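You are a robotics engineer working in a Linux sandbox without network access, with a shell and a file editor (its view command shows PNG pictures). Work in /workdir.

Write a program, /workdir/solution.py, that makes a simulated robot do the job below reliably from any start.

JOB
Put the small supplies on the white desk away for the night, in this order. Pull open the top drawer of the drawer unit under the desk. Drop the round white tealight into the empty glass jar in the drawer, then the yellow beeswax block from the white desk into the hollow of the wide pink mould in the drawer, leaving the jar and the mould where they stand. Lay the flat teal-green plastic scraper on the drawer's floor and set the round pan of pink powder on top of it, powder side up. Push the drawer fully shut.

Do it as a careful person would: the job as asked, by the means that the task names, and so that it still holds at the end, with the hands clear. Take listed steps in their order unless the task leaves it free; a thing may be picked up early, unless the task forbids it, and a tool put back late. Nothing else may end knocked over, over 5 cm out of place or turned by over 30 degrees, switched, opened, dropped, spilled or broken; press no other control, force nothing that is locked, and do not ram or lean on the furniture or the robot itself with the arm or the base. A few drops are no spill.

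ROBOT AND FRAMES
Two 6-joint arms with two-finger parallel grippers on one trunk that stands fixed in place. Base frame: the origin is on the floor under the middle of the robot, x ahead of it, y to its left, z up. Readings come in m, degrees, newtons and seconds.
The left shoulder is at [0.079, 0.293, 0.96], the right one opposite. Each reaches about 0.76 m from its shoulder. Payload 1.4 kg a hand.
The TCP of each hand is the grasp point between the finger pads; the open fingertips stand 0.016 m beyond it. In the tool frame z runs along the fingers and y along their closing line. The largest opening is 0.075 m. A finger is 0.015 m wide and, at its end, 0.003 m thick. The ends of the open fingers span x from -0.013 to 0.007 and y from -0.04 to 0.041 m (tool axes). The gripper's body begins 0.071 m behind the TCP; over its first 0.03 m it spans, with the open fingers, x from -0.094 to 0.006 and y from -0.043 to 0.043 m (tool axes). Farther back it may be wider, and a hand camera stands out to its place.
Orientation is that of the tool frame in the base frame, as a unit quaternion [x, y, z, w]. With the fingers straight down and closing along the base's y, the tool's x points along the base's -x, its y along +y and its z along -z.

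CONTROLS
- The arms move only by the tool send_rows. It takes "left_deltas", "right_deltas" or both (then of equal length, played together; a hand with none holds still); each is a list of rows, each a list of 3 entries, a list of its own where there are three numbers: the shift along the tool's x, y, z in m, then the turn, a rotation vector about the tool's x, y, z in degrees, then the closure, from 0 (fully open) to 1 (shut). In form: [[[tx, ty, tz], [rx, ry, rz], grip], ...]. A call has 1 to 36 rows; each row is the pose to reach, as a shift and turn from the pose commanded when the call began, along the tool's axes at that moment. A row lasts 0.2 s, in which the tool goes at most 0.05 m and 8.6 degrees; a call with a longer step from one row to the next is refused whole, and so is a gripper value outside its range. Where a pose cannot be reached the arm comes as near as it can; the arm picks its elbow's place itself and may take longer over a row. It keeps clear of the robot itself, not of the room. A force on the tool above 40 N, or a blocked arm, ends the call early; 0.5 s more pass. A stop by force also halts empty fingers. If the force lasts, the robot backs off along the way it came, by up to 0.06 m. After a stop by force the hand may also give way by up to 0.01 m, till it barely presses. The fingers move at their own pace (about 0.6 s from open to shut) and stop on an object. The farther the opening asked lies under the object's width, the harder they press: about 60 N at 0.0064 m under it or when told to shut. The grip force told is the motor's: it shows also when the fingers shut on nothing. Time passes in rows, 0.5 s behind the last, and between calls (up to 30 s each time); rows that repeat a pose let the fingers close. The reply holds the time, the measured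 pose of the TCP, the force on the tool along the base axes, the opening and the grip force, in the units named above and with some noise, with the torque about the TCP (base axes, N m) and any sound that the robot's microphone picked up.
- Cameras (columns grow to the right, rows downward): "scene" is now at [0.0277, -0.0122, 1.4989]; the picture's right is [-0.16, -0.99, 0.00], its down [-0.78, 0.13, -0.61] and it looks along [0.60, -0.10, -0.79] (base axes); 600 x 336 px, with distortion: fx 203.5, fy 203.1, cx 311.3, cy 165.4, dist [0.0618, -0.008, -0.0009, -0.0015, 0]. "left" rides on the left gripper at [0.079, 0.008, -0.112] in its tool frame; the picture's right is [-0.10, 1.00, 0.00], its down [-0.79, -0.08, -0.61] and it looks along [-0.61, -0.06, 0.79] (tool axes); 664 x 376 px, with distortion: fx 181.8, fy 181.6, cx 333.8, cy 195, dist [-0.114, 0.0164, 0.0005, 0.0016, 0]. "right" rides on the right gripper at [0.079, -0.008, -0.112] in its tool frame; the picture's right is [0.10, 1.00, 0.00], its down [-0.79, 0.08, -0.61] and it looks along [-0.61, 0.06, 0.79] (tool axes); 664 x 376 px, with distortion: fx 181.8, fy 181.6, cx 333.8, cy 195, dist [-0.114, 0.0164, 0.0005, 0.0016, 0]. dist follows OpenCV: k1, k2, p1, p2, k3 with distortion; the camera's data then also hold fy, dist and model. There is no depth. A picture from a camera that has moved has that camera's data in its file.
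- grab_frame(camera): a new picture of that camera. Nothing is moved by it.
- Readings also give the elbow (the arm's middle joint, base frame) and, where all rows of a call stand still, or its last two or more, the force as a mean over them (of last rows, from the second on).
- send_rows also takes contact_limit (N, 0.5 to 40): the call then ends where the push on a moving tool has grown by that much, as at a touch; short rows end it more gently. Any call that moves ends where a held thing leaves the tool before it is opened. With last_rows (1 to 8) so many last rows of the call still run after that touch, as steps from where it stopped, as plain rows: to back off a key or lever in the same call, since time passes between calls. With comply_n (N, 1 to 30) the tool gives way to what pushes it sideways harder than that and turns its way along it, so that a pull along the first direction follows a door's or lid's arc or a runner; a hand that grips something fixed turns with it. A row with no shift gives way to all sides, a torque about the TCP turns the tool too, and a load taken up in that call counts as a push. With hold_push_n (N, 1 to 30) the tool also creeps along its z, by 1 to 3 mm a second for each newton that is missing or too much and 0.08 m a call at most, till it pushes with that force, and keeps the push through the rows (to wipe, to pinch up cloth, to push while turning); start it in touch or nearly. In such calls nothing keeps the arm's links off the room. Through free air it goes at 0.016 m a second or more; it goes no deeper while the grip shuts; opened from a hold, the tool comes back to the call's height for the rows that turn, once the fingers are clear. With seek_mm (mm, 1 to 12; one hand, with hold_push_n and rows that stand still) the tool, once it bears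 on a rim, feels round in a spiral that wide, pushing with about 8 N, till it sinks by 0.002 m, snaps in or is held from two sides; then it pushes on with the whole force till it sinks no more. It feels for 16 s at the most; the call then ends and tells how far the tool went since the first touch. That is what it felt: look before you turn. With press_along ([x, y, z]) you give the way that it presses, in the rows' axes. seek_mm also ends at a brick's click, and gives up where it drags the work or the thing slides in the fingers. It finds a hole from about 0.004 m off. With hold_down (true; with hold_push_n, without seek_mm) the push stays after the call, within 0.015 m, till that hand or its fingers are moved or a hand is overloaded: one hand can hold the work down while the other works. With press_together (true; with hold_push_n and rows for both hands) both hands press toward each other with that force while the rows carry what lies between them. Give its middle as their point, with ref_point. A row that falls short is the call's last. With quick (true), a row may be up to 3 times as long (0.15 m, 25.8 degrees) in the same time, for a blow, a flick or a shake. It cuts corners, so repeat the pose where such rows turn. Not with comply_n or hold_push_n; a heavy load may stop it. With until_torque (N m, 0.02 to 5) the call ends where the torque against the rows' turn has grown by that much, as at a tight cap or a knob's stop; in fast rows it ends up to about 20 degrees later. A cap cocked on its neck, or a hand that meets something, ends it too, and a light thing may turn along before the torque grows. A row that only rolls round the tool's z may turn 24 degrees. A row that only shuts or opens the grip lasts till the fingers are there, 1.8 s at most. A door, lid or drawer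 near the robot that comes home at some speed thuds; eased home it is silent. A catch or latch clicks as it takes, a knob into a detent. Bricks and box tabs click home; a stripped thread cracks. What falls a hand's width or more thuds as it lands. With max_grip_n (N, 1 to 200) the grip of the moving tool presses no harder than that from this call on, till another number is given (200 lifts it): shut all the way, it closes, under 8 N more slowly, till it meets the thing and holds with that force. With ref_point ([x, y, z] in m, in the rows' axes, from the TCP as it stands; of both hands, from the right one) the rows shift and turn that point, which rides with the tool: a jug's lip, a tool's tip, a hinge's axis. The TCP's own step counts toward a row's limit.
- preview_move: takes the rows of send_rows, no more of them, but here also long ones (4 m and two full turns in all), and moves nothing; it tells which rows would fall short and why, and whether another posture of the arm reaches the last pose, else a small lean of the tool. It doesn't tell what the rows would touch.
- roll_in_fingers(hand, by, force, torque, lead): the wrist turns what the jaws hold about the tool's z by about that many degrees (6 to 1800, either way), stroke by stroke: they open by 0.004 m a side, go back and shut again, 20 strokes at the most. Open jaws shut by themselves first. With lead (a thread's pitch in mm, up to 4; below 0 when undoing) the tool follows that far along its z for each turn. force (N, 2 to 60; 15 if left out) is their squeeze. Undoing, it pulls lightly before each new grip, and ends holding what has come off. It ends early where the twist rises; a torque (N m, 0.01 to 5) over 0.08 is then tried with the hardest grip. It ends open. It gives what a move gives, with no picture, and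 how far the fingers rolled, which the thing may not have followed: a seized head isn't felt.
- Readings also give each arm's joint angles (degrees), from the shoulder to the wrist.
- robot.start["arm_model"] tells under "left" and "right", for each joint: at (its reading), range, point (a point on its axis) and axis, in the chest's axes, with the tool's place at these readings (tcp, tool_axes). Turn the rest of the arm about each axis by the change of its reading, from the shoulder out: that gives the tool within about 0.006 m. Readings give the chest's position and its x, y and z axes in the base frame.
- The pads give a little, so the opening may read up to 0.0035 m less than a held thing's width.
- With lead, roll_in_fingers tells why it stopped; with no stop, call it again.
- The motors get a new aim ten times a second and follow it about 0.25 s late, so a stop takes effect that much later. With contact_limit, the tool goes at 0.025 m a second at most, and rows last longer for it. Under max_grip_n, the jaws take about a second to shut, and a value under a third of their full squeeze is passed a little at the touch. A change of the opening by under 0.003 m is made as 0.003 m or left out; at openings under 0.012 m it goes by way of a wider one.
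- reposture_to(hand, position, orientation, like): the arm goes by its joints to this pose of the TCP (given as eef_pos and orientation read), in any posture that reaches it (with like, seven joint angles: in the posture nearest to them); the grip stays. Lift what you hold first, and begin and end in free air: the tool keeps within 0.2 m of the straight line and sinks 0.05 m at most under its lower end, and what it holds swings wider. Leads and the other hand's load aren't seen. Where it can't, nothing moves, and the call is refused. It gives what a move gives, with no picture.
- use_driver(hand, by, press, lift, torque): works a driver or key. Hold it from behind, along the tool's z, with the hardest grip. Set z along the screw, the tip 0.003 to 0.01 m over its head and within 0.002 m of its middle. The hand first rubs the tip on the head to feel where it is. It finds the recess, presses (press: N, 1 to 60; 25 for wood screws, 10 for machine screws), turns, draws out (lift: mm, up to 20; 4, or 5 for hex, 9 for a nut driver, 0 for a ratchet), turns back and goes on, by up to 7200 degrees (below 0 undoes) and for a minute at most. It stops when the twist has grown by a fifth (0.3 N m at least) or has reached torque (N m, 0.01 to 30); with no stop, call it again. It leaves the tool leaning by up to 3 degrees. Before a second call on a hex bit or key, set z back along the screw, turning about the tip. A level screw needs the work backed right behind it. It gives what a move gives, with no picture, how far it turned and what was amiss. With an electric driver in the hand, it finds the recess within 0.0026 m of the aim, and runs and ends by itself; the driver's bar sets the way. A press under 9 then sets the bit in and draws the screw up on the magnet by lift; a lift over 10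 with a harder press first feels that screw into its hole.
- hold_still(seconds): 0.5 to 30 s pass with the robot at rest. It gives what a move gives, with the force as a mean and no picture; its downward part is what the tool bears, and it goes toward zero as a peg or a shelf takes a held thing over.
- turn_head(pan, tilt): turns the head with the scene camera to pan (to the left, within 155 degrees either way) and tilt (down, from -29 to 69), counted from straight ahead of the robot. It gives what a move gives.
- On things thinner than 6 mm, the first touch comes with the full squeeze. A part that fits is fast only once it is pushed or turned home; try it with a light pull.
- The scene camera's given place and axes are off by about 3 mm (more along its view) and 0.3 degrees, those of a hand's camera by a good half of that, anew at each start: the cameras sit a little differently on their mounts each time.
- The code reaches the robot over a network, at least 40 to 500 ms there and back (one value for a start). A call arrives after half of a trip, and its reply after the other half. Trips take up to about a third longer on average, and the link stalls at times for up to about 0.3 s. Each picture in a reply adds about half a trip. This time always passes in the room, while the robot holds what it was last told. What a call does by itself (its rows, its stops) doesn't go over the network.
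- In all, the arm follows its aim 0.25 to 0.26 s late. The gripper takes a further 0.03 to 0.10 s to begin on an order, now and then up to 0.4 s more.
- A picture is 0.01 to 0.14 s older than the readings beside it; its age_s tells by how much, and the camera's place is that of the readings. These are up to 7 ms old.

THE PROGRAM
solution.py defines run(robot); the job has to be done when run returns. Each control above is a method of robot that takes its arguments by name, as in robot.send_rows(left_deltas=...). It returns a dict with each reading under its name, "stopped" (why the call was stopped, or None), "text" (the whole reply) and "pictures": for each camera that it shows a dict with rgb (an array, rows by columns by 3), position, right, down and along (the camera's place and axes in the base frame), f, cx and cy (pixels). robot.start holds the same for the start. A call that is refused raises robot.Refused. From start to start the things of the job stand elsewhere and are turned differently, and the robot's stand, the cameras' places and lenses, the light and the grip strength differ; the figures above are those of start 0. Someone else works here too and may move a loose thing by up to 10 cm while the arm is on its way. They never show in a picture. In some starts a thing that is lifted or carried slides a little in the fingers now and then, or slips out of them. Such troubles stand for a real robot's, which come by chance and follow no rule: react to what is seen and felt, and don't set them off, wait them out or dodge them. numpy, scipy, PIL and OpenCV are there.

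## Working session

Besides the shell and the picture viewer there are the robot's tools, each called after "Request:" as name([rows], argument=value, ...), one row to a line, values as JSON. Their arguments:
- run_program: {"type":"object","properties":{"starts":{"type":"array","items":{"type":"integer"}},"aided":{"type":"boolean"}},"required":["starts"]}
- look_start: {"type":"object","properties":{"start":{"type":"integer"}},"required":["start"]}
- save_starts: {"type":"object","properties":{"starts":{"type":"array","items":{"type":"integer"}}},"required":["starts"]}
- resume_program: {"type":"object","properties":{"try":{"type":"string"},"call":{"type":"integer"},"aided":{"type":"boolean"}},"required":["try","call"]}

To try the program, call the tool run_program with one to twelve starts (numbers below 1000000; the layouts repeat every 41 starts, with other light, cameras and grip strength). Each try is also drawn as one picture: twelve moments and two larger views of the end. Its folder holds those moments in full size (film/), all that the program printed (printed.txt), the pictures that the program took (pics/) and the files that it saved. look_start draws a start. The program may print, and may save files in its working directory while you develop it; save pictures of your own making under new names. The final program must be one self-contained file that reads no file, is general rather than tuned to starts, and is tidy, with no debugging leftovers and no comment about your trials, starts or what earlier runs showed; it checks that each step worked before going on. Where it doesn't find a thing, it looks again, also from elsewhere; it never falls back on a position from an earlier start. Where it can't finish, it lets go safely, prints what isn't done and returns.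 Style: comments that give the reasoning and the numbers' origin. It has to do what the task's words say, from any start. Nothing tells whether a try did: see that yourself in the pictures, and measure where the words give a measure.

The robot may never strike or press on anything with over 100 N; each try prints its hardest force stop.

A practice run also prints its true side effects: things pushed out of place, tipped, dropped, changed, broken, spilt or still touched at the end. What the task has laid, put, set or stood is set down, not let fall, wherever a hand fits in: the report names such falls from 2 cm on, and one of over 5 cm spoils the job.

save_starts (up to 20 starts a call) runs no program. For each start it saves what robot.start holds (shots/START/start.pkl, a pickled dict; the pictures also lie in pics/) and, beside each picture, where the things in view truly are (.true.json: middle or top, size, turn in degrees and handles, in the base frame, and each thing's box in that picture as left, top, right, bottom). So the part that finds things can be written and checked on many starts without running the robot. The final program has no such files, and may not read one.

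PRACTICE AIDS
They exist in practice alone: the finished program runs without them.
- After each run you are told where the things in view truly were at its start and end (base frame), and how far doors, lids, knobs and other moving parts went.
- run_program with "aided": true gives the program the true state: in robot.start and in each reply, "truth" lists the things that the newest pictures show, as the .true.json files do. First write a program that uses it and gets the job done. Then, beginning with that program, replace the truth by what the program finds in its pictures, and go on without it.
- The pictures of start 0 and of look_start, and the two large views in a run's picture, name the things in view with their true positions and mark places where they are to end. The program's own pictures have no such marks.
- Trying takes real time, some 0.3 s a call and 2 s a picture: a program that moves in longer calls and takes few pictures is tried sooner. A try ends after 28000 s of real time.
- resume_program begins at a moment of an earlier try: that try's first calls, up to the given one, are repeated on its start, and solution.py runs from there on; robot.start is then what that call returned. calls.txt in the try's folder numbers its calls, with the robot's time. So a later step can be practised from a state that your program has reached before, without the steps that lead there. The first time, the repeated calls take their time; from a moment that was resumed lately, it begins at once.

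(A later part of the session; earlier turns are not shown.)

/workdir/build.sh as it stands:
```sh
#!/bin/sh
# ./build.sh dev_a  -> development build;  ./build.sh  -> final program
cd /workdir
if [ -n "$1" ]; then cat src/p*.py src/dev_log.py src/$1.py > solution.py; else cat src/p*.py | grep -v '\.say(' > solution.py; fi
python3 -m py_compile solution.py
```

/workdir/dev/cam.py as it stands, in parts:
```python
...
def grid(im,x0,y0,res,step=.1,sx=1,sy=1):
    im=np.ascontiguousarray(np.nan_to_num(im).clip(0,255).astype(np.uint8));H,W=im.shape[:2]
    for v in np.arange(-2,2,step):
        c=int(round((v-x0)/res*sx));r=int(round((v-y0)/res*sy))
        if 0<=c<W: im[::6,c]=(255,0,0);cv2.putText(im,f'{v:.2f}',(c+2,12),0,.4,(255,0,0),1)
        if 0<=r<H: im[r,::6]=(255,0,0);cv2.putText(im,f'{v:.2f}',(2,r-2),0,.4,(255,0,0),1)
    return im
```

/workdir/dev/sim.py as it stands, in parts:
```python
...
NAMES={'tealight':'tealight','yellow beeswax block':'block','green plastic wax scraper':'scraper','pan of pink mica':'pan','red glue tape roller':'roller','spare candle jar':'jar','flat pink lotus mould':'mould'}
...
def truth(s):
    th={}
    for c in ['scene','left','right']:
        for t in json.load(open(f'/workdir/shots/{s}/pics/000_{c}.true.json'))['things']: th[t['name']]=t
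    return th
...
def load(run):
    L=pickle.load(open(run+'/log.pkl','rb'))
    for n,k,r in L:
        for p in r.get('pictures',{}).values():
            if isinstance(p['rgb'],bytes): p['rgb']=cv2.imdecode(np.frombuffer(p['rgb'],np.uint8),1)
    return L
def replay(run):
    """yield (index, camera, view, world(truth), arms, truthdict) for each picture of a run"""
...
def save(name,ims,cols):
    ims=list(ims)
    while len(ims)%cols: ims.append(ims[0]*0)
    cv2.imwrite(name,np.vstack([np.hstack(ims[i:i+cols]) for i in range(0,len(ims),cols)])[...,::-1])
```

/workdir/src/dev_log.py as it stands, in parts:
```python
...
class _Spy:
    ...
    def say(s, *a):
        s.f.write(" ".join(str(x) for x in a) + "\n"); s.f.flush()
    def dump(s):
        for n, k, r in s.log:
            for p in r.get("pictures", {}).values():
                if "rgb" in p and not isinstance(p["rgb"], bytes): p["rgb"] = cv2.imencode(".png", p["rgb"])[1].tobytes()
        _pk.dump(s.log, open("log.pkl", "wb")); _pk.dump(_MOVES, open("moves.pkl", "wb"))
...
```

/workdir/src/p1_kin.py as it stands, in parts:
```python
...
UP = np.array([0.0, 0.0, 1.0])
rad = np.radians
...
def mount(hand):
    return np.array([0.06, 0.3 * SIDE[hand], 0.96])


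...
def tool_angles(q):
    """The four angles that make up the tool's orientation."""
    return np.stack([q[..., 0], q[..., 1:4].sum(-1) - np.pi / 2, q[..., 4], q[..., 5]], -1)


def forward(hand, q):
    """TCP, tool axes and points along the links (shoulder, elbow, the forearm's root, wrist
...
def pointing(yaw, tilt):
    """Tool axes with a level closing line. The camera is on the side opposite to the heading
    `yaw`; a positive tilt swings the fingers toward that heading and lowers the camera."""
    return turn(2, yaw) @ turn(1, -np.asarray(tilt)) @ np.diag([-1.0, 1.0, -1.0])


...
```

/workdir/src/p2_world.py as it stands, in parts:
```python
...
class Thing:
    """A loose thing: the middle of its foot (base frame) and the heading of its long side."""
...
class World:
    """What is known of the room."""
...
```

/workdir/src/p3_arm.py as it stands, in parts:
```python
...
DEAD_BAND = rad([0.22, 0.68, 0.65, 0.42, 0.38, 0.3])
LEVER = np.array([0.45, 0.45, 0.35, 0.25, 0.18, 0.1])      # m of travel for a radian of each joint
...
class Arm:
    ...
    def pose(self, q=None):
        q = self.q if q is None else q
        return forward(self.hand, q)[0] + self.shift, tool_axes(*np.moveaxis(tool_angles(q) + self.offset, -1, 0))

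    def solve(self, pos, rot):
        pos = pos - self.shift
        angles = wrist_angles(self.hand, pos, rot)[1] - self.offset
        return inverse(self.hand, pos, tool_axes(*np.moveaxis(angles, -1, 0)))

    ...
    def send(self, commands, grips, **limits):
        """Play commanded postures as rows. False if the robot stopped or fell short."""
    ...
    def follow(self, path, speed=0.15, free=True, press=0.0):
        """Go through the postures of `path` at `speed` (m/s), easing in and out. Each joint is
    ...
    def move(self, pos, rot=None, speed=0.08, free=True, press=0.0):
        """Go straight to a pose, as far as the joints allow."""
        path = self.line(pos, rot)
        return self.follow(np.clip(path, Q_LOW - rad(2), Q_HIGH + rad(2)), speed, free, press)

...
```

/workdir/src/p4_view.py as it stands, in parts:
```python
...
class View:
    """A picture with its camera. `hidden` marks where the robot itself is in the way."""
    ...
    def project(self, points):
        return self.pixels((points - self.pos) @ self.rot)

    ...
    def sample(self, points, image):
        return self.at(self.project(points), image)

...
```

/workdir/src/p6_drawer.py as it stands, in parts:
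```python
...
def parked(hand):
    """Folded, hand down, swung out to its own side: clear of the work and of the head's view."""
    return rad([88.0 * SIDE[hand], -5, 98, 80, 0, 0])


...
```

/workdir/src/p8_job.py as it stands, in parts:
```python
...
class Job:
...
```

```bash
cd /workdir; for s in 0 8 7 22; do echo == $s; grep -v '^  #' runs/010_start$s/trace.txt | cut -c1-110 | head -42; grep -n "reach\|stop\|thud\|sound" runs/010_start$s/trace.txt | cut -c1-260 | head -5; done
```

```text
== 0
slide right [ 0.6463 -0.0332  0.5687] [ 0.6562  0.4107 -0.633 ] 0.012 0.535
held 0.0117 [0.0002 0.0021 0.5645] [-0.0015  0.0003  0.5687]
opening 0.5315224740453357 0.5395224740453357 0.0117
jar [-0.3618  0.0919  0.537 ] -36.0
mould [-0.4898 -0.0403  0.537 ] 122.0
move tealight right [40. 30.  0.] [ 0.59  -0.219  0.602] True
touch True [-0.0024  0.0005 -0.003 ]
grip 0.037 0.038 [ 0.0007 -0.0015 -0.0045]
release 0.037 [-0.0033 -0.0017 -0.0009]
move block left [ 45. 324.  45.] [0.5884 0.1216 0.75  ] False
touch True [-0.0009 -0.001   0.0026]
grip 0.0295 0.03 [-0.0002  0.0014  0.0058]
touch True [ 0.0023 -0.0006  0.0026]
release 0.0295 [ 0.0036 -0.001   0.0041]
move block left [30. 44. 45.] [0.447 0.263 0.75 ] False
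touch True [-0.0013  0.0014  0.0044]
grip 0.0291 0.03 [ 0.0017 -0.003   0.0105]
touch True [ 0.0031 -0.0002  0.006 ]
release 0.0291 [0.0036 0.0017 0.0073]
move block left [25. 45. 45.] [0.5884 0.1216 0.75  ] False
touch True [-0.0002 -0.0002  0.0021]
grip 0.0294 0.03 [ 0.0017 -0.0012  0.0056]
touch True [-0.0024  0.0016  0.0049]
release 0.0294 [-0.0023  0.0026  0.0073]
drag block left [0.5827 0.1284 0.7823] [ 0.0828 -0.0272 -0.9962] [-0.1302  0.1093  0.    ]
touch True [ 0.0008 -0.0018  0.0028]
move block left [25. 45. 45.] [0.5884 0.1216 0.75  ] False
touch True [0.0009 0.0008 0.0028]
grip 0.0294 0.03 [-0.0004  0.0003  0.0035]
touch True [-0.0002  0.0016  0.0033]
release 0.0294 [0.0003 0.0026 0.0058]
drag block left [0.5837 0.1264 0.7823] [ 0.0827 -0.0274 -0.9962] [-0.1302  0.1093  0.    ]
touch True [-0.0001 -0.0001  0.0025]
move block left [25. 45. 45.] [0.5884 0.1216 0.75  ] False
touch True [-0.0002 -0.0001  0.0025]
grip 0.0294 0.03 [-0.0014  0.0007  0.0028]
touch True [-0.0013 -0.0005  0.0029]
release 0.0294 [-0.0007  0.0012  0.0036]
drag block left [0.5837 0.1264 0.7823] [ 0.0827 -0.0274 -0.9962] [-0.1302  0.1093  0.    ]
touch True [-0.0011 -0.0019  0.0025]
move block left [25. 45. 45.] [0.5884 0.1216 0.75  ] False
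touch True [0.0014 0.0001 0.0027]
== 8
slide right [0.441  0.2333 0.5689] [ 0.5     0.6634 -0.5567] 0.012 0.535
held 0.0114 [-0.0007 -0.0387  0.5689] [-0.0013 -0.039   0.5689]
opening 0.5337 0.5417 0.0117
jar [-0.4157  0.128   0.537 ] 216.0
mould [-0.3317 -0.059   0.537 ] 258.00000000000006
move tealight left [ 25.   0. 345.] [0.608 0.114 0.602] True
touch True [-0.0001  0.001  -0.0008]
grip 0.0371 0.038 [-0.0035 -0.0027 -0.0016]
release 0.0371 [-0.0011 -0.0012  0.0011]
move block left [ 25. 316.   0.] [0.421 0.03  0.555] True
touch True [-0.0016 -0.0027 -0.0006]
grip 0.0295 0.03 [0.0001 0.0009 0.0002]
touch True [-0.0001  0.0004 -0.0015]
release 0.0295 [ 0.0005  0.0004 -0.0009]
move scraper left [ 10. -79. 345.] [0.51  0.142 0.537] True
touch True [-0.0012  0.0003 -0.0006]
grip 0.0495 0.05 [-0.0004 -0.0011  0.    ]
touch True [ 0.0041 -0.0003  0.0009]
release 0.0495 [ 0.0053 -0.0018  0.0016]
move pan left [15.  0.  0.] [0.516 0.143 0.544] True
touch True [-0.0001  0.0002 -0.0006]
grip 0.0486 0.05 [ 0.001   0.0009 -0.0002]
touch True [ 0.0086 -0.0019  0.001 ]
release 0.0486 [ 0.0085 -0.0012  0.0015]
slide right [ 0.441  -0.3004  0.5689] [ 0.5     0.6634 -0.5567] 0.012 0.0
held 0.0114 [ 0.5313 -0.037   0.5699] [ 0.5324 -0.039   0.5689]
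opening 0.0037999999999999076 -0.0042000000000000925 0.0114
== 7
slide right [ 0.4713 -0.3833  0.5692] [ 0.6428 -0.6634 -0.383 ] 0.012 0.2675
held 0.012 [-0.0048 -0.0011  0.5713] [-0.0013 -0.0013  0.5692]
opening 0.24359999999999998 0.2516 0.012
slide left [ 0.4507 -0.1402  0.5694] [ 0.342  -0.883  -0.3214] 0.012 0.535
held 0.012 [0.237  0.0163 0.5812] [0.2418 0.0193 0.5694]
opening 0.535 0.5477 0.012
jar [-0.273  0.12   0.537] -238.0
mould [-0.504 -0.075  0.537] -35.0
move tealight right [10.  0.  0.] [ 0.35  -0.12   0.602] True
touch True [-0.0001 -0.0003  0.0026]
grip 0.0368 0.038 [-0.0024  0.001   0.0019]
release 0.0368 [-0.0007  0.0012  0.0038]
move block right [ 45. 293. 270.] [ 0.545 -0.351  0.555] True
touch True [-0.0006 -0.0011  0.0077]
grip 0.0296 0.03 [ 0.0021 -0.0019  0.009 ]
touch True [ 0.0026  0.0006 -0.0057]
release 0.0296 [ 0.0023 -0.0005 -0.0033]
move scraper right [10. 63.  0.] [ 0.44  -0.052  0.537] True
move scraper right [ 10. 240.   0.] [ 0.44  -0.052  0.537] True
touch True [0.0013 0.0004 0.005 ]
grip 0.0492 0.05 [0.0002 0.0005 0.0075]
touch True [ 0.0123 -0.3563  0.2144]
release 0.0 [ 0.0202 -0.3637  0.2153]
move pan right [ 40. 345. 270.] [ 0.423 -0.613  0.757] True
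touch True [0.0261 0.0047 0.0272]
grip 0.0 0.05 [0.0055 0.0011 0.0411]
move pan right [ 40. 345. 270.] [ 0.423 -0.613  0.757] True
touch True [0.0341 0.0006 0.0278]
grip 0.0 0.05 [ 0.0103 -0.0029  0.0524]
move pan right [ 45.   0. 255.] [ 0.423 -0.613  0.757] True
touch True [0.0185 0.006  0.0149]
grip 0.048 0.05 [0.0077 0.0062 0.0266]
touch True [ 0.0126 -0.0009  0.0057]
release 0.048 [ 0.0231 -0.0009  0.008 ]
slide left [0.4703 0.1513 0.569 ] [ 0.1736 -0.8529 -0.4924] 0.012 0.2675
held 0.0112 [ 0.532  -0.0035  0.5714] [ 0.5333 -0.0003  0.569 ]
opening 0.27940000000000004 0.27140000000000003 0.0112
slide right [ 0.4713 -0.1039  0.5692] [ 0.6428 -0.6634 -0.383 ] 0.012 0.0
held 0.0116 [ 0.299  -0.0142  0.5751] [ 0.2781 -0.0013  0.5692]
opening 0.0 -0.010499999999999954 0.0116
119:  #98 196.7 r n=36 [0.4243, -0.6399, 0.8194] F[6.2, -5.1, 0.1] w=0.0212 g=0.1 stopped in row 1 (right hand): the held thing left the tool; the commanded pose is now the measured one ['stopped in row 1 (right hand): the held thing left the tool; the command
121:  #100 202.9 r n=36 [0.4346, -0.476, 0.7687] F[-1.6, 0.7, 2.1] w=0.0 g=23.6 stopped in row 28 (right hand): the arm was blocked (hand on something outside); the commanded pose is now the measured one ['stops so far: 1', 'stopped in row 28 (right hand): the
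123:  #102 209.5 r n=36 [0.4499, -0.4083, 0.7683] F[1.3, 0.6, 0.7] w=0.0 g=23.5 stopped in row 30 (right hand): the arm was blocked (hand on something outside); the commanded pose is now the measured one ['stops so far: 2', 'stopped in row 30 (right hand): the
125:  #103 215.5 r n=27 [0.4578, -0.4157, 0.7692] F[-3.7, -1.0, 7.6] w=0.0 g=23.5  ['stops so far: 2']
127:  #104 216.9 r n=3 [0.4577, -0.409, 0.7698] F[-3.5, -0.2, 7.9] w=0.014 g=0.3  ['stops so far: 2']
== 22
slide left [ 0.6032 -0.0092  0.569 ] [ 0.6124 -0.6124 -0.5   ] 0.012 0.535
held 0.0118 [-0.0004 -0.0008  0.5659] [-0.0017  0.      0.569 ]
opening 0.5343509011700819 0.5423509011700819 0.0118
jar [-0.4643  0.1252  0.537 ] -98.0
mould [-0.4693 -0.0636  0.537 ] -258.00000000000006
move tealight left [ 60. 330. 255.] [ 0.464 -0.047  0.602] True
touch True [ 0.0018 -0.0024 -0.0022]
grip 0.0198 0.038 [-0.0018  0.0049 -0.0089]
move tealight left [ 60. 345. 255.] [ 0.464 -0.047  0.602] True
drag tealight left [0.734  0.0315 0.7795] [ 0.814  -0.0921 -0.5736] [-0.2349  0.0855  0.    ]
touch True [ 0.0014 -0.0007 -0.0072]
drag tealight left [0.7325 0.0398 0.7795] [ 0.6591 -0.4864 -0.5736] [-0.2349  0.0855  0.    ]
touch True [ 0.002  -0.0024 -0.0058]
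drag tealight left [0.7298 0.0353 0.7804] [ 0.7614 -0.0842 -0.6428] [-0.2349  0.0855  0.    ]
touch True [ 0.0023 -0.0019  0.0014]
drag tealight left [0.7324 0.0408 0.7795] [ 0.6597 -0.4855 -0.5736] [-0.2349  0.0855  0.    ]
touch True [ 0.0033 -0.0002 -0.0064]
drag tealight left [0.7288 0.0388 0.7795] [ 0.763  -0.298  -0.5736] [-0.2349  0.0855  0.    ]
touch True [ 0.0026 -0.0004 -0.003 ]
move tealight left [ 60. 345. 255.] [ 0.464 -0.047  0.602] True
touch True [ 0.0031 -0.0025 -0.0062]
grip 0.0 0.038 [ 0.0011  0.0024 -0.0017]
move tealight left [ 60. 345. 255.] [ 0.464 -0.047  0.602] True
drag tealight left [0.7488 0.0284 0.7785] [ 0.8609 -0.0942 -0.5   ] [-0.2349  0.0855  0.    ]
touch True [ 0.0019 -0.0003 -0.0082]
48:  #41 100.2 l n=7 [0.719, 0.0519, 0.7607] F[4.5, -1.3, -1.5] w=0.0198 g=0.1 stopped in row 1 (left hand): the held thing left the tool; the commanded pose is now the measured one ['stopped in row 1 (left hand): the held thing left the tool; the commanded po
```

```bash
cd /workdir; cat > /tmp/t5.py <<'E'
exec(open('/workdir/dev/sim.py').read())
import matplotlib; matplotlib.use('Agg'); import matplotlib.pyplot as plt
fig,ax=plt.subplots(4,5,figsize=(20,13))
for r,s in enumerate((0,8,7,22)):
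    M=[m for m in pickle.load(open(f'runs/010_start{s}/moves.pkl','rb')) if m['free'] and m['ok']]
    for m in M:
        path=np.vstack([m['q0'],m['path']]) if len(m['path'])<12 else m['path']
        last=path[-1]-path[max(-3,-len(path))]
        pos,rot,pts=forward(m['hand'],m['q']);lag=np.degrees(m['c']-m['q'])
        rr=lambda p:np.hypot(*(p-mount(m['hand']))[:2])
        x=[rr(pos),rr(pts[4]),rr(pts[4])-rr(pts[1]),np.degrees(tool_angles(m['q'])[1]),np.degrees(m['q'][4])]
        for j in range(5):
            if abs(last[j])>rad(.15): ax[r,j].plot(x[j],lag[j],'o' if m['hand']=='left' else 'x',c='r' if last[j]>0 else 'b',ms=4)
    for j in range(5): ax[r,j].grid();ax[r,j].set_title(f's{s} j{j+1}');ax[r,j].set_ylim(-1.8,1.8)
plt.tight_layout();plt.savefig('/tmp/m.png',dpi=80)
E
python3 /tmp/t5.py
```

```text
Traceback (most recent call last):
  File "/tmp/t5.py", line 2, in <module>
    import matplotlib; matplotlib.use('Agg'); import matplotlib.pyplot as plt
    ^^^^^^^^^^^^^^^^^
ModuleNotFoundError: No module named 'matplotlib'
```

View /tmp/m.png

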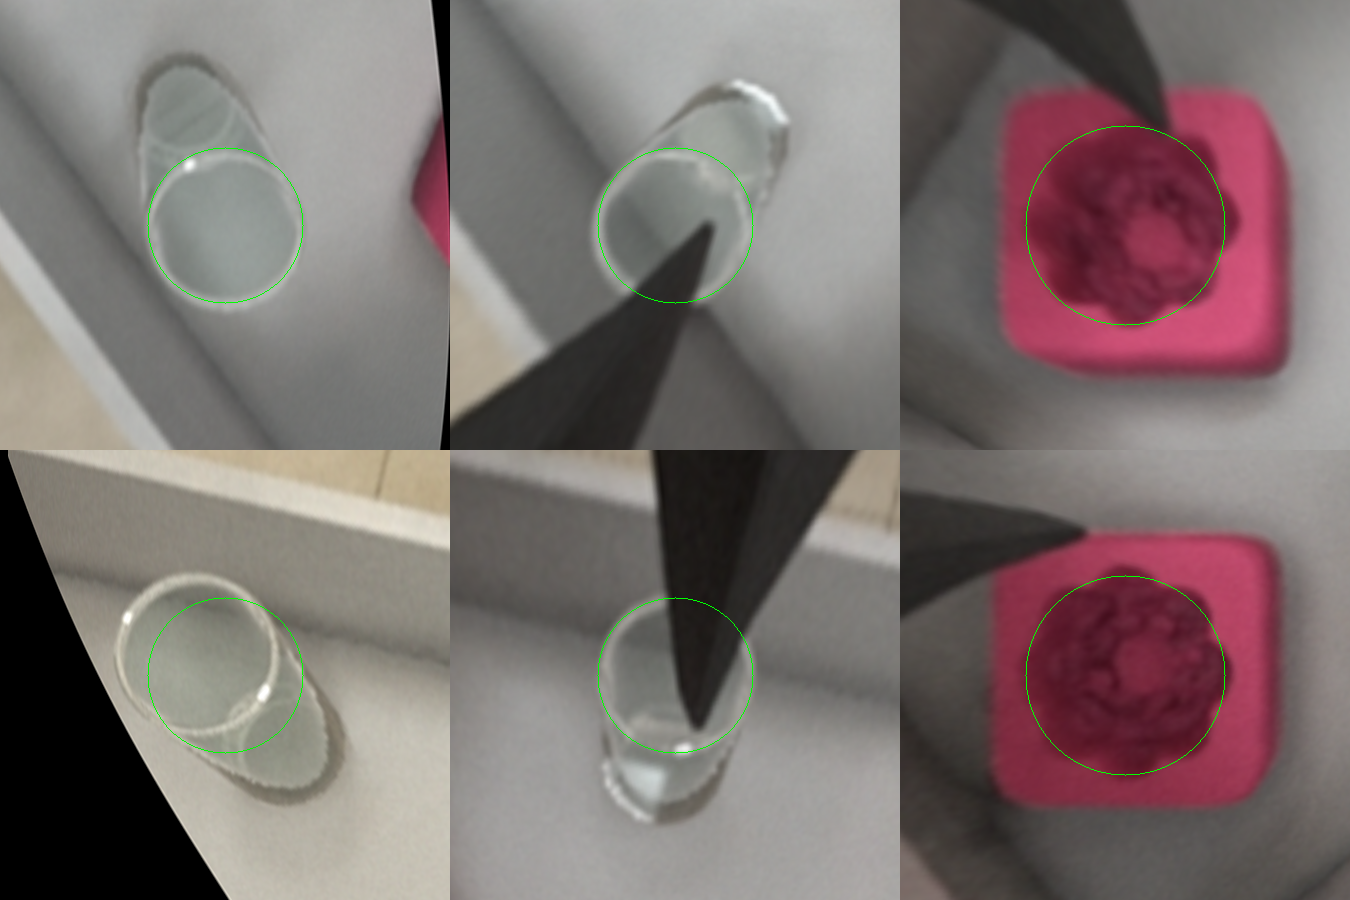

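```bash
cd /workdir; cat > /tmp/t5.py <<'E'
exec(open('/workdir/dev/sim.py').read())
ims=[]
for r,s in enumerate((0,8,7,22)):
    M=[m for m in pickle.load(open(f'runs/010_start{s}/moves.pkl','rb')) if m['free'] and m['ok']]
    P=[np.full((200,240,3),255,np.uint8) for j in range(6)]
    for p in P:
        for y in np.arange(-1.5,1.6,.5): p[int(100-y*55)]=(0,0,0) if y==0 else 210
    for m in M:
        path=np.vstack([m['q0'],m['path']]) if len(m['path'])<12 else m['path']
        last=path[-1]-path[max(-3,-len(path))]
        pos,rot,pts=forward(m['hand'],m['q']);lag=np.degrees(m['c']-m['q'])
        rr=lambda p:np.hypot(*(p-mount(m['hand']))[:2])
        x=[rr(pos)/.75,rr(pts[4])/.6,(rr(pts[4])-rr(pts[1]))/.35,np.degrees(tool_angles(m['q'])[1])/140,np.degrees(m['q'][4])/160+.5,np.degrees(m['q'][5])/240+.5]
        for j in range(6):
            if abs(last[j])>rad(.15): cv2.circle(P[j],(int(x[j]*230),int(100-lag[j]*55)),3,(255,0,0) if last[j]>0 else (0,0,255),-1 if m['hand']=='left' else 1)
    ims+=P
save('/tmp/m.png',ims,6)
E
python3 /tmp/t5.py
```

```text
(no output)
```

View /tmp/m.png

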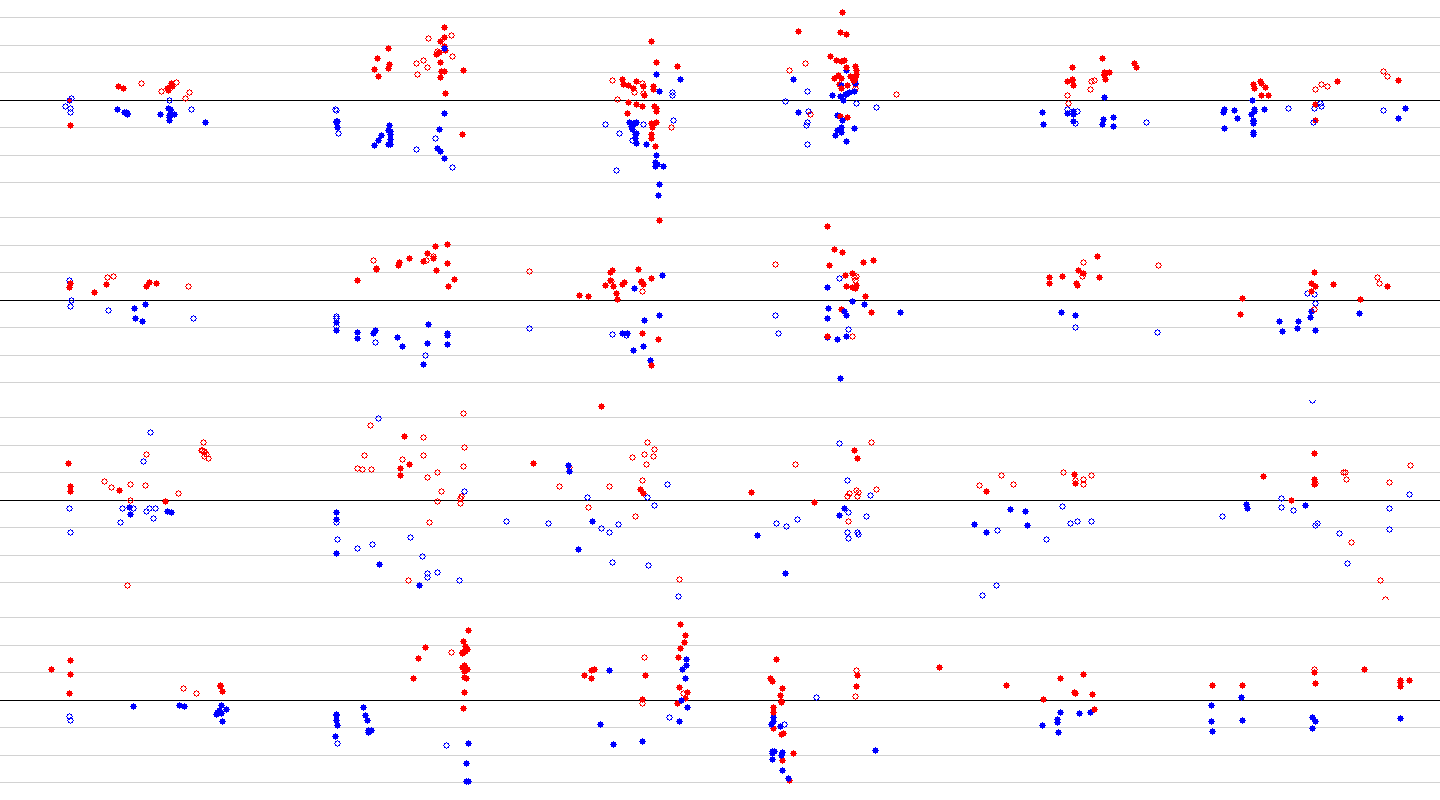

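```bash
cd /workdir; cat > src/dev_b.py <<'E'
def run(robot):
    robot=_Spy(robot)
    try:
        j=Job(robot);w=j.world;a=j.arms[1];rng=np.random.default_rng(0)
        for b in j.arms: b.follow(np.linspace(b.q,parked(b.hand),20)[1:],0.2)
        for P,tilt in (([0.42,-0.3,0.8],10),([0.62,-0.25,0.68],45),([0.72,-0.3,0.8],50)):
            rot=pointing(0.3,rad(tilt));P=np.array(P)
            a.follow(np.linspace(a.q,a.solve(P+0.05*UP,rot),20)[1:],0.2)
            a.move(P,rot)
            for t in range(4):
                T=P+(rng.normal(size=3)*0.003 if t else 0);goal=a.solve(T,rot);o=[]
                for it in range(7):
                    e=goal-a.q;o.append(np.round((a.pose()[0]-T)*1000,1))
                    robot.say('   e',np.degrees(e).round(2),'lead',np.degrees(a.command-a.q).round(2),o[-1])
                    if np.linalg.norm(o[-1])<1: break
                    lead=a.command-a.q
                    big=np.abs(e*LEVER)>0.0005
                    lead=np.where(big&(lead*np.sign(e)<0.4*DEAD_BAND),np.sign(e)*0.4*DEAD_BAND,lead)
                    a.send(np.tile(goal+lead,(2,1)),[0,0])
                robot.say(tilt,t,[round(float(np.linalg.norm(x)),1) for x in o])
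    except Exception: print(_tb.format_exc()[-500:])
    robot.dump()
E
./build.sh dev_b
```

```text
(no output)
```

Request:
run_program(starts=[8])

```text
start 8: the program ran to its end; ended at 74 s after 55 calls; force stops 0; side effects: none; picture: runs/011_start8/film.png
truly, at the start (base frame, m): top drawer unit drawer middle [0.48, 0.508, 0.554], slid to 0.0 (shut 0.0, open 0.535); tealight middle [0.533, 0.326, 0.758], turned 172.0 degrees; yellow beeswax block middle [0.623, 0.33, 0.758], turned 136.0 degrees; green plastic wax scraper middle [0.41, 0.297, 0.753], turned -79.0 degrees; pan of pink mica middle [0.351, 0.403, 0.756], turned -178.0 degrees; warming plate cord middle [0.34, 0.599, 0.757]; red glue tape roller middle [0.595, 0.398, 0.758], turned 0.0 degrees; dial middle [0.49, 0.7, 0.798], turned to 0.0 degrees (shut 0.0, open 355.0); kitchen timer middle [0.49, 0.7, 0.767], turned 0.0 degrees
truly, at the end (base frame, m): top drawer unit drawer middle [0.48, 0.508, 0.554], slid to 0.0 (shut 0.0, open 0.535); tealight middle [0.533, 0.326, 0.758], turned 172.0 degrees; yellow beeswax block middle [0.623, 0.33, 0.758], turned 136.0 degrees; green plastic wax scraper middle [0.41, 0.297, 0.753], turned -79.0 degrees; pan of pink mica middle [0.351, 0.403, 0.756], turned -178.0 degrees; warming plate cord middle [0.34, 0.599, 0.757]
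truly, parts that move: top drawer unit drawer slides from 0 (shut) to 535 (open) mm: 0 at the start, 0 to 0 on the way, 0 at the end; dial turns from 0 (shut) to 355 (open) degrees: 0 at the start, 0 to 0 on the way, 0 at the end; fan button slides from 0 (shut) to 2 (open) mm: -0 at the start, -0 to -0 on the way, -0 at the end; fan rotor turns from 0 (shut) to 360 (open) degrees: 0 at the start, 0 to 0 on the way, 0 at the end
```

```bash
cd /workdir; grep -v '^  #' runs/011_start8/trace.txt | sed 's/  */ /g' | head -64
```

```text
 e [-0.05 0.02 -0.45 0.08 0.07 -0.14] lead [ 0.23 0.81 -0.07 0.04 -0.31 -0.31] [-2.7 0.2 -1.5]
 e [-0.09 -0.19 -0.25 -0.01 0.2 -0.17] lead [ 0.14 0.62 -0.51 0.03 -0.11 -0.48] [-2.3 0.1 -2. ]
 e [-0.04 -0.15 0.11 -0.08 0.13 0.1 ] lead [-0.13 -0.42 -0.4 -0.05 0.28 -0.38] [-0. -0.2 -0.5]
10 0 [3.1, 3.0, 0.5]
 e [-0.1 -0.32 -0.15 0.35 0.14 0.04] lead [-0.13 -0.42 -0.4 -0.05 0.28 -0.38] [-0.4 0.2 -2.4]
 e [ 0.09 -0.01 -0.2 0.4 -0.15 -0.03] lead [-0.04 -0.44 -0.6 0.57 0.14 -0.41] [ 0.3 -0.1 -0.8]
10 1 [2.4, 0.9]
 e [-0.1 0.08 -0.12 0.24 -0.11 -0.21] lead [-0.04 -0.44 -0.6 0.57 0.14 -0.41] [0.4 1.1 0. ]
 e [-0.05 -0.02 -0.02 -0.23 -0.09 0.19] lead [-0.14 0.25 -0.62 0.34 0.05 -0.21] [-1.1 0.4 -0.2]
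 e [-0. -0.03 0.5 -0.27 -0.04 0.23] lead [-0.14 0.22 -0.12 -0.44 0.01 0.02] [2.2 0. 1.6]
 e [-0.04 0.04 -0.34 0.5 -0.02 -0.03] lead [-0.18 0.26 -0.08 0.07 -0.02 -0.01] [-0. 0.3 -1. ]
 e [ 0.03 0.05 -0.29 0.45 -0.03 0.03] lead [-0.15 0.3 -0.55 0.62 -0.05 0.02] [ 0.1 -0.1 -0.8]
10 2 [1.2, 1.2, 2.7, 1.0, 0.8]
 e [ 0.7 1.09 -1.13 0.21 -0.14 0.69] lead [-0.15 0.3 -0.55 0.62 -0.05 0.02] [-3.5 -4.5 2.4]
 e [ 0.29 0.43 -0.1 -0.38 -0.16 0.3 ] lead [ 0.38 0.73 -0.65 0.24 -0.21 0.42] [-1. -1.6 2.2]
 e [-0.1 -0.12 0.18 -0.1 -0.11 0.14] lead [ 0.28 0.61 -0.47 -0.27 -0.32 0.55] [ 0.5 0.9 -0.1]
 e [ 0.11 -0.12 -0.14 0.27 0.26 -0.44] lead [ 0.02 -0.39 0.12 0.01 -0.05 0.11] [-0.2 -1.1 -1.2]
 e [-0.08 -0.17 0.01 0.04 0.05 -0.28] lead [ 0.01 -0.56 -0.25 0.21 0.2 -0.4 ] [-0.3 0.6 -1. ]
 e [ 0.09 -0.12 0.11 -0.47 0.07 -0.12] lead [ 0.01 -0.68 -0.14 -0.26 0.27 -0.52] [-1.6 -0.7 -0.3]
 e [-0.03 0.18 -0.23 0.24 -0.15 0.2 ] lead [ 0.06 -0.5 0.03 -0.02 0.12 -0.32] [-0. 0.5 0.2]
10 3 [6.2, 2.9, 1.0, 1.6, 1.2, 1.8, 0.5]
 e [-0.09 -0.12 0.1 0.13 0.18 -0.02] lead [ 0.2 0.78 -0.57 -0.28 -0.2 -0.03] [ 0.5 0.4 -0.4]
45 0 [0.8]
 e [-0.29 -0.72 1.5 -0.65 0.32 -0.17] lead [ 0.2 0.78 -0.57 -0.28 -0.2 -0.03] [ 4.3 2.3 -0.5]
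 e [ 0.01 -0.66 0.15 -0.27 0.11 -0.04] lead [-0.08 -0.93 0.41 -0.56 0.27 -0.07] [-3.1 -0.5 -6. ]
 e [-0.1 0.02 -0.32 0.39 -0.02 -0.12] lead [-0.18 -0.91 0.1 -0.16 0.24 -0.19] [-0.8 1.1 -0.5]
 e [ 0.01 0.07 -0.32 0.2 -0.04 -0.14] lead [-0.17 -0.84 -0.58 0.37 0.2 -0.33] [-1.2 0.1 -0.5]
 e [ 0.05 0.04 -0.32 0.12 -0.07 -0.1 ] lead [-0.11 0.31 -0.9 0.49 0.13 -0.42] [-1.6 -0.3 -1. ]
 e [ 0.01 -0.01 0.1 0.01 0.05 -0.1 ] lead [-0.1 0.3 -0.8 0.49 0.18 -0.53] [ 0.7 -0.1 0.5]
45 1 [4.9, 6.8, 1.4, 1.3, 1.9, 0.9]
 e [ 0.18 0.21 0.95 -1.07 -0.07 0.02] lead [-0.1 0.3 -0.8 0.49 0.18 -0.53] [ 3.9 -1.3 4.3]
 e [-0.04 0.23 -0.37 0.54 -0.15 0.37] lead [ 0.05 0.53 -0.11 0.37 0.03 -0.16] [0.5 0.6 1.5]
 e [-0.02 0.16 -0.29 -0.06 -0.1 0.06] lead [ 0.03 0.69 -0.55 0.31 -0.07 0.18] [-1.4 0.4 -0.1]
 e [ 0.04 0.11 -0.02 -0.17 -0.14 0.09] lead [ 0.07 0.8 -0.57 0.14 -0.21 0.28] [-0.2 -0. 0.5]
45 2 [5.9, 1.7, 1.5, 0.5]
 e [-0.11 0.32 -1.52 1.14 -0.04 -0.01] lead [ 0.07 0.8 -0.57 0.14 -0.21 0.28] [-5. 0.9 -2.3]
 e [ 0.05 0.08 0.27 -0.13 0.06 -0.19] lead [-0.03 0.88 -0.3 0.04 -0.16 0.09] [ 1.8 -0.5 1.8]
 e [ 0.01 0.02 -0.12 0.2 0.05 -0.1 ] lead [-0.02 0.91 0.14 0.03 -0.11 -0.01] [-0. -0.2 0. ]
45 3 [5.6, 2.6, 0.2]
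 e [-0.09 0.05 0.57 -0.69 0.11 -0.09] lead [-0.21 0.84 0.57 -0.97 0.38 -0.35] [0.4 0.8 2.7]
 e [ 0.03 -0.08 -1.21 1.01 -0.15 0.18] lead [-0.18 0.76 -0.64 0.04 0.23 -0.17] [-2.3 0.1 -6.5]
 e [ 0.02 0.04 -1. 0.46 -0.12 0.22] lead [-0.16 -0.23 -1.63 0.62 0.11 0.06] [-2.8 0.1 -5.1]
 e [ 0.03 -0.04 0.94 -0.4 -0.15 0.11] lead [-0.14 -0.27 -0.69 0.23 -0.04 0.17] [ 2.7 -0.1 5.1]
 e [ 0. 0.03 -0.35 0.46 0.12 -0.01] lead [-0.13 -0.23 -0.09 0.3 0.08 0.15] [ 0.1 -0.4 -0.9]
50 0 [2.8, 6.9, 5.8, 5.8, 1.0]
 e [ 0.33 0.45 -1.09 0.73 -0.12 0.21] lead [-0.13 -0.23 -0.09 0.3 0.08 0.15] [-1.1 -3.5 -0.5]
 e [ 0.04 0.34 -0.37 -0.26 -0.16 0.2 ] lead [ 0.13 0.62 -0.63 0.04 -0.08 0.35] [-1.5 -0.1 0.7]
 e [ 0.06 0.39 -0.36 0.63 0.02 -0.05] lead [ 0.19 1. -0.99 0.46 -0.13 0.3 ] [ 1.6 -0.7 3.5]
 e [-0.01 0.26 -0.19 0.23 0.11 -0.04] lead [ 0.18 1.27 -1.19 0.69 -0.03 0.26] [ 0.7 -0.2 2.2]
 e [-0. -0.16 0.12 -0.19 0.07 -0.01] lead [ 0.18 1.1 -1.07 0.5 0.04 0.25] [-0.5 -0.1 -1.5]
 e [-0.02 0.03 -0.44 0.31 0.12 -0.15] lead [ 0.15 -0.24 -0.18 0.14 0.16 0.1 ] [-0.8 0.1 -1.9]
 e [ 0.01 -0.17 0.1 -0.33 -0.02 -0.02] lead [ 0.17 -0.41 -0.16 -0.16 0.14 0.08] [-1.1 -0. -2. ]
50 1 [3.7, 1.7, 3.9, 2.3, 1.6, 2.1, 2.3]
 e [-0.54 1.03 -2.62 1.35 0.47 -0.35] lead [ 0.13 -0.46 0.18 -0.37 0.24 0.07] [-4. 5.3 -3.2]
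 e [-0.19 0.8 -0.99 0.36 0.06 0.02] lead [-0.28 1.08 -1.25 0.53 0.3 -0.1 ] [-0.8 2.1 3.1]
 e [ 0.07 0.29 -0.15 0.26 0.04 -0.01] lead [-0.21 1.36 -1.4 0.79 0.34 -0.11] [ 1. -1. 2.8]
 e [-0.1 -0.43 1.02 -0.71 -0.13 0.19] lead [-0.01 0.93 -0.38 0.08 0.21 0.08] [0.8 1.3 0.3]
 e [ 0.04 -0.22 -0.87 0.46 -0.12 -0.01] lead [-0.05 -0.49 -0.61 0.29 0.09 0.08] [-2.9 0.1 -7.2]
 e [ 0.05 -0.27 -0.19 -0.19 -0.28 0.07] lead [-0. -0.76 -0.8 0.1 -0.19 0.14] [-2.3 0.3 -4.8]
 e [ 0.02 0.08 -0.17 0.11 -0.08 -0.08] lead [ 0.02 -0.68 -0.97 -0.06 -0.27 0.07] [-0.2 0.1 0. ]
50 2 [7.4, 3.8, 3.1, 1.6, 7.8, 5.3, 0.2]
 e [ 0.24 -0.21 1.19 -1.01 -0.25 0.08] lead [ 0.02 -0.68 -0.97 -0.06 -0.27 0.07] [ 1.2 -2.2 3.3]
 e [ 0.06 0.38 -1.27 0.91 -0.01 -0. ] lead [ 0.15 -0.3 -1.01 0.74 -0.29 0.07] [-1.5 -0.6 -2.1]
 e [ 0.06 0.18 0.28 -0.58 -0.15 0.08] lead [ 0.21 0.45 -0.73 0.16 -0.44 0.15] [-0.2 -0.3 2.5]
```

```bash
cd /workdir; cat > dev/tr.py <<'E'
# python3 dev/tr.py run name first last : trace lines with the true place of a thing
exec(open('/workdir/dev/sim.py').read())
run,name,a,b=sys.argv[1],sys.argv[2],int(sys.argv[3]),int(sys.argv[4])
L=pickle.load(open(f'runs/{run}/log.pkl','rb'));full={v:k for k,v in NAMES.items()}[name];on=False
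for l in open(f'runs/{run}/trace.txt'):
    if l.startswith('  #'):
        i=int(l.split()[0][1:]);on=a<=i<=b
        t=[t for t in L[i][2].get('truth') or [] if t['name']==full]
        if on: print(l.rstrip()[:100].replace(', ',','),'|',(t[0]['centre'],t[0]['yaw'],t[0]['tilt']) if t else '')
    elif on: print(l.rstrip()[:120])
E
python3 dev/tr.py 010_start22 tealight 35 62; grep -n "^drag" -A9 runs/010_start0/trace.txt | head -3
```

```text
  #35 90.3 l n=31 [0.723,0.0463,0.8264] F[7.2,-1.8,0.1] w=0.0749 g=0.1 | ([0.733, 0.04, 0.758], 121.0, 0)
  #36 grab_frame {'camera': 'left'} | ([0.733, 0.04, 0.758], 121.0, 0)
  #37 92.2 l n=4 [0.7218,0.0461,0.7968] F[-4.7,2.0,2.4] w=0.0749 g=0.1 | ([0.733, 0.04, 0.758], 121.0, 0)
  #38 grab_frame {'camera': 'left'} | ([0.733, 0.04, 0.758], 121.0, 0)
  #39 95.0 l n=9 [0.7226,0.0446,0.7614] F[-9.2,4.6,3.7] w=0.0749 g=0.1 | ([0.733, 0.04, 0.758], 121.0, 0)
touch True [ 0.0018 -0.0024 -0.0022]
  #40 96.3 l n=3 [0.7208,0.0497,0.7594] F[6.9,-2.9,-2.4] w=0.0749 g=0.6 | ([0.733, 0.04, 0.758], 121.0, 0)
  #41 100.2 l n=7 [0.719,0.0519,0.7607] F[4.5,-1.3,-1.5] w=0.0198 g=0.1 stopped in row 1 (left h | ([0.747, 0.03, 0.758], 166.0, 0)
grip 0.0198 0.038 [-0.0018  0.0049 -0.0089]
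  #42 103.4 l n=3 [0.7183,0.0512,0.7601] F[0.4,-0.2,-1.0] w=0.0749 g=0.0 | ([0.747, 0.03, 0.758], 166.0, 0)
  #43 105.5 l n=7 [0.7191,0.0469,0.8133] F[1.8,0.3,-2.3] w=0.0749 g=0.2 | ([0.747, 0.03, 0.758], 166.0, 0)
move tealight left [ 60. 345. 255.] [ 0.464 -0.047  0.602] True
  #44 106.8 l n=3 [0.7191,0.0468,0.8135] F[1.4,0.4,-2.9] w=0.0749 g=0.1 | ([0.747, 0.03, 0.758], 166.0, 0)
  #45 108.7 l n=6 [0.7192,0.0433,0.8169] F[2.2,-0.1,-1.2] w=0.0749 g=0.1 | ([0.747, 0.03, 0.758], 166.0, 0)
  #46 grab_frame {'camera': 'left'} | ([0.747, 0.03, 0.758], 166.0, 0)
drag tealight left [0.734  0.0315 0.7795] [ 0.814  -0.0921 -0.5736] [-0.2349  0.0855  0.    ]
  #47 111.2 l n=3 [0.7193,0.0431,0.8173] F[2.8,-0.8,-1.2] w=0.0749 g=0.0 | ([0.747, 0.03, 0.758], 166.0, 0)
  #48 115.9 l n=20 [0.7365,0.0371,0.8286] F[-7.3,2.2,2.8] w=0.0749 g=0.1 | ([0.747, 0.03, 0.758], 166.0, 0)
  #49 grab_frame {'camera': 'left'} | ([0.747, 0.03, 0.758], 166.0, 0)
  #50 122.0 l n=3 [0.7361,0.0387,0.8236] F[-7.0,3.1,1.3] w=0.0 g=0.0 | ([0.747, 0.03, 0.758], 166.0, 0)
  #51 123.5 l n=4 [0.7342,0.032,0.8034] F[6.4,-1.6,0.7] w=0.0 g=0.0 | ([0.747, 0.03, 0.758], 166.0, 0)
  #52 125.6 l n=7 [0.7343,0.0314,0.7752] F[-7.5,3.6,3.2] w=0.0 g=0.2 | ([0.747, 0.03, 0.758], 166.0, 0)
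  #53 127.1 l n=4 [0.7354,0.0308,0.7723] F[-7.2,3.0,2.0] w=0.0 g=0.2 | ([0.747, 0.03, 0.758], 166.0, 0)
touch True [ 0.0014 -0.0007 -0.0072]
  #54 135.0 l n=36 [0.5181,0.1092,0.7667] F[2.3,-0.7,-0.8] w=0.0 g=0.1 | ([0.743, 0.032, 0.758], 167.0, 0)
  #55 136.3 l n=3 [0.5,0.1169,0.7685] F[1.7,-0.5,-4.9] w=0.0 g=0.0 | ([0.743, 0.032, 0.758], 167.0, 0)
  #56 138.3 l n=7 [0.4996,0.1169,0.8245] F[1.8,-0.9,-3.1] w=0.0 g=0.1 | ([0.743, 0.032, 0.758], 167.0, 0)
  #57 140.2 l n=3 [0.4991,0.1167,0.8242] F[1.4,-1.1,-1.9] w=0.0749 g=0.1 | ([0.743, 0.032, 0.758], 167.0, 0)
  #58 grab_frame {'camera': 'left'} | ([0.743, 0.032, 0.758], 167.0, 0)
drag tealight left [0.7325 0.0398 0.7795] [ 0.6591 -0.4864 -0.5736] [-0.2349  0.0855  0.    ]
  #59 142.7 l n=3 [0.4991,0.1167,0.8243] F[1.3,-1.4,-1.9] w=0.0749 g=0.0 | ([0.743, 0.032, 0.758], 167.0, 0)
  #60 150.0 l n=32 [0.7333,0.0371,0.8342] F[-15.3,5.6,2.5] w=0.0749 g=0.1 | ([0.743, 0.032, 0.758], 167.0, 0)
  #61 grab_frame {'camera': 'left'} | ([0.743, 0.032, 0.758], 167.0, 0)
  #62 156.1 l n=3 [0.7316,0.0361,0.8312] F[-4.9,1.7,0.1] w=0.0004 g=0.0 | ([0.743, 0.032, 0.758], 167.0, 0)
138:drag block left [0.5827 0.1284 0.7823] [ 0.0828 -0.0272 -0.9962] [-0.1302  0.1093  0.    ]
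139-  #114 217.2 l n=3 [0.5853, 0.117, 0.8195] F[1.7, -1.3, 1.2] w=0.075 g=0.1  
140-  #115 219.8 l n=10 [0.5827, 0.1282, 0.8322] F[11.0, -2.6, -0.3] w=0.075 g=0.1  
```

```bash
cd /workdir; cat > /tmp/t6.py <<'E'
exec(open('/workdir/dev/sim.py').read())
def jac(hand,q):
    p,R,_=forward(hand,q);P,Rs,_=forward(hand,q+1e-6*np.eye(6))
    return np.c_[(P-p)/1e-6,Rotation.from_matrix(Rs@R.T).as_rotvec()/1e-6]
for run in ('010_start8','010_start0','011_start8'):
    L=pickle.load(open(f'runs/{run}/log.pkl','rb'));X=[];Y=[]
    for m in pickle.load(open(f'runs/{run}/moves.pkl','rb')):
        r=L[m['n']-1][2];h=m['hand']
        Y.append(jac(h,m['q'])@np.r_[r[h+'_force'],r[h+'_moment']]);X.append(m['c']-m['q'])
    X=np.array(X);Y=np.array(Y)
    k=-(X*Y).sum(0)/(X*X).sum(0);print(run,len(X),k,'corr',[round(np.corrcoef(X[:,j],Y[:,j])[0,1],2) for j in range(6)],'inv',-(Y*Y).sum(0)/(X*Y).sum(0))
E
python3 /tmp/t6.py;  python3 dev/tr.py 010_start0 block 116 124
```

```text
010_start8 59 [45.031 35.14  33.746 20.363  1.675  6.502] corr [np.float64(-0.54), np.float64(-0.47), np.float64(-0.26), np.float64(-0.22), np.float64(-0.09), np.float64(-0.23)] inv [174.774 143.123 498.107 366.102 464.463 120.703]
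010_start0 104 [ 54.922  42.912  54.385 -11.943  -1.951  10.542] corr [np.float64(-0.38), np.float64(-0.47), np.float64(-0.5), np.float64(0.14), np.float64(0.09), np.float64(-0.23)] inv [ 374.752  169.236  244.346 -651.123 -252.619  187.717]
011_start8 8 [ 76.179  15.197 131.002  25.601 -26.051  15.227] corr [np.float64(-0.83), np.float64(-0.23), np.float64(-0.74), np.float64(-0.06), np.float64(0.57), np.float64(-0.35)] inv [ 289.727  405.55   233.992  752.475 -100.596   48.377]
  #116 grab_frame {'camera': 'left'} | ([0.584, 0.128, 0.758], -135.0, 0)
  #117 225.5 l n=3 [0.5853,0.1269,0.8438] F[4.9,-2.3,0.2] w=0.0002 g=0.0 | ([0.584, 0.128, 0.758], -135.0, 0)
  #118 227.3 l n=6 [0.5827,0.1293,0.806] F[-8.8,2.2,1.0] w=0.0002 g=0.0 | ([0.584, 0.128, 0.758], -135.0, 0)
  #119 229.3 l n=7 [0.5835,0.1266,0.7851] F[2.6,-0.1,4.8] w=0.0002 g=0.2 | ([0.586, 0.128, 0.758], -135.0, 0)
touch True [ 0.0008 -0.0018  0.0028]
  #120 235.1 l n=26 [0.468,0.2315,0.7841] F[4.3,-1.4,1.2] w=0.0001 g=0.0 | ([0.473, 0.226, 0.759], -135.0, 2)
  #121 237.2 l n=8 [0.467,0.2317,0.8322] F[0.1,0.7,-1.2] w=0.0002 g=0.0 | ([0.473, 0.226, 0.758], -135.0, 0)
  #122 239.2 l n=3 [0.467,0.2322,0.8329] F[-1.9,0.4,-1.1] w=0.075 g=0.0 | ([0.473, 0.226, 0.758], -135.0, 0)
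  #123 grab_frame {'camera': 'left'} | ([0.473, 0.226, 0.758], -135.0, 0)
move block left [25. 45. 45.] [0.5884 0.1216 0.75  ] False
  #124 240.8 l n=3 [0.4671,0.2321,0.833] F[-1.5,-0.5,-1.0] w=0.075 g=0.0 | ([0.473, 0.226, 0.758], -135.0, 0)
```

```bash
cd /workdir
cat > dev/cache.py <<'E'
# cache views: python3 dev/cache.py run...  -> /tmp/views/<run>.pkl : list of dicts
exec(open('/workdir/dev/sim.py').read())
import os,copy
os.makedirs('/tmp/views',exist_ok=True)
for run in sys.argv[1:]:
    out=[]
    for i,c,v,w,A,T in replay('runs/'+run):
        a=A[c=='right']
        cur={NAMES[k]:dict(t) for k,t in T.items() if k in NAMES}
        d=dict(v.__dict__);d['rgb']=v.rgb.astype(np.uint8);del d['grey']
        out.append(dict(run=run,i=i,cam=c,v=d,origin=w.origin,heading=w.heading,opening=w.opening,T=cur,q=a.q.copy(),width=a.width,pose=a.pose(),offset=a.offset.copy(),
          pegs=[t['centre'] for k,t in T.items() if 'peg jaw' in k]))
    pickle.dump(out,open(f'/tmp/views/{run}.pkl','wb'))
E
cat >> dev/sim.py <<'E'
def views(pattern='*'):
    for f in sorted(glob.glob(f'/tmp/views/{pattern}.pkl')):
        for d in pickle.load(open(f,'rb')):
            v=View.__new__(View);v.__dict__.update(d['v']);v.rgb=v.rgb.astype(np.float32);v.grey=v.rgb.mean(2);d['v']=v
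            w=World();w.origin,w.heading,w.opening=d['origin'],d['heading'],d['opening']
            for n,t in d['T'].items(): w.things[n]=Thing(n,[*t['centre'][:2],t['foot_top_z'][0]],rad(t['yaw']))
            d['w']=w;yield d
def crop(v,P,half,size=220,marks=()):
    uv=v.project(np.array(P));k=size/(2*half)
    M=np.array([[k,0,size/2-k*uv[0]],[0,k,size/2-k*uv[1]]]);im=cv2.warpAffine(v.rgb,M,(size,size),flags=cv2.INTER_CUBIC).clip(0,255).astype(np.uint8)
    for pts,col in marks:
        for p in np.reshape(pts,(-1,2)): cv2.circle(im,tuple(np.round(M@np.r_[p,1]).astype(int).tolist()),1,col,-1)
    return im
E
python3 dev/cache.py 008_start0 008_start5 009_start0 010_start0 010_start8 010_start7 010_start22
cat > /tmp/t7.py <<'E'
exec(open('/workdir/dev/sim.py').read())
ims=[];seen=set()
for d in views():
    v=d['v'];t=d['w'].things.get('tealight')
    if t is None: continue
    P=t.pos+[0,0,.012];dist=np.linalg.norm(P-v.pos)
    if np.isnan(v.sample(P[None],v.grey))[0] or (dist>.45 and d['cam']!='scene') or (t.pos[2]<.7 and d['opening']<.5): continue
    key=(d['run'][4:],d['cam'],round(dist*25),round(t.pos[2],1))
    if key in seen: continue
    seen.add(key)
    im=crop(v,P,max(12,.042/dist*182),180);cv2.putText(im,f"{d['run'][9:]}/{d['i']}{d['cam'][0]} {dist:.2f}",(2,12),0,.45,(255,0,0));ims.append(im)
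print(len(ims));save('/tmp/m.png',ims[:60],10)
E
python3 /tmp/t7.py
```

```text
45
```

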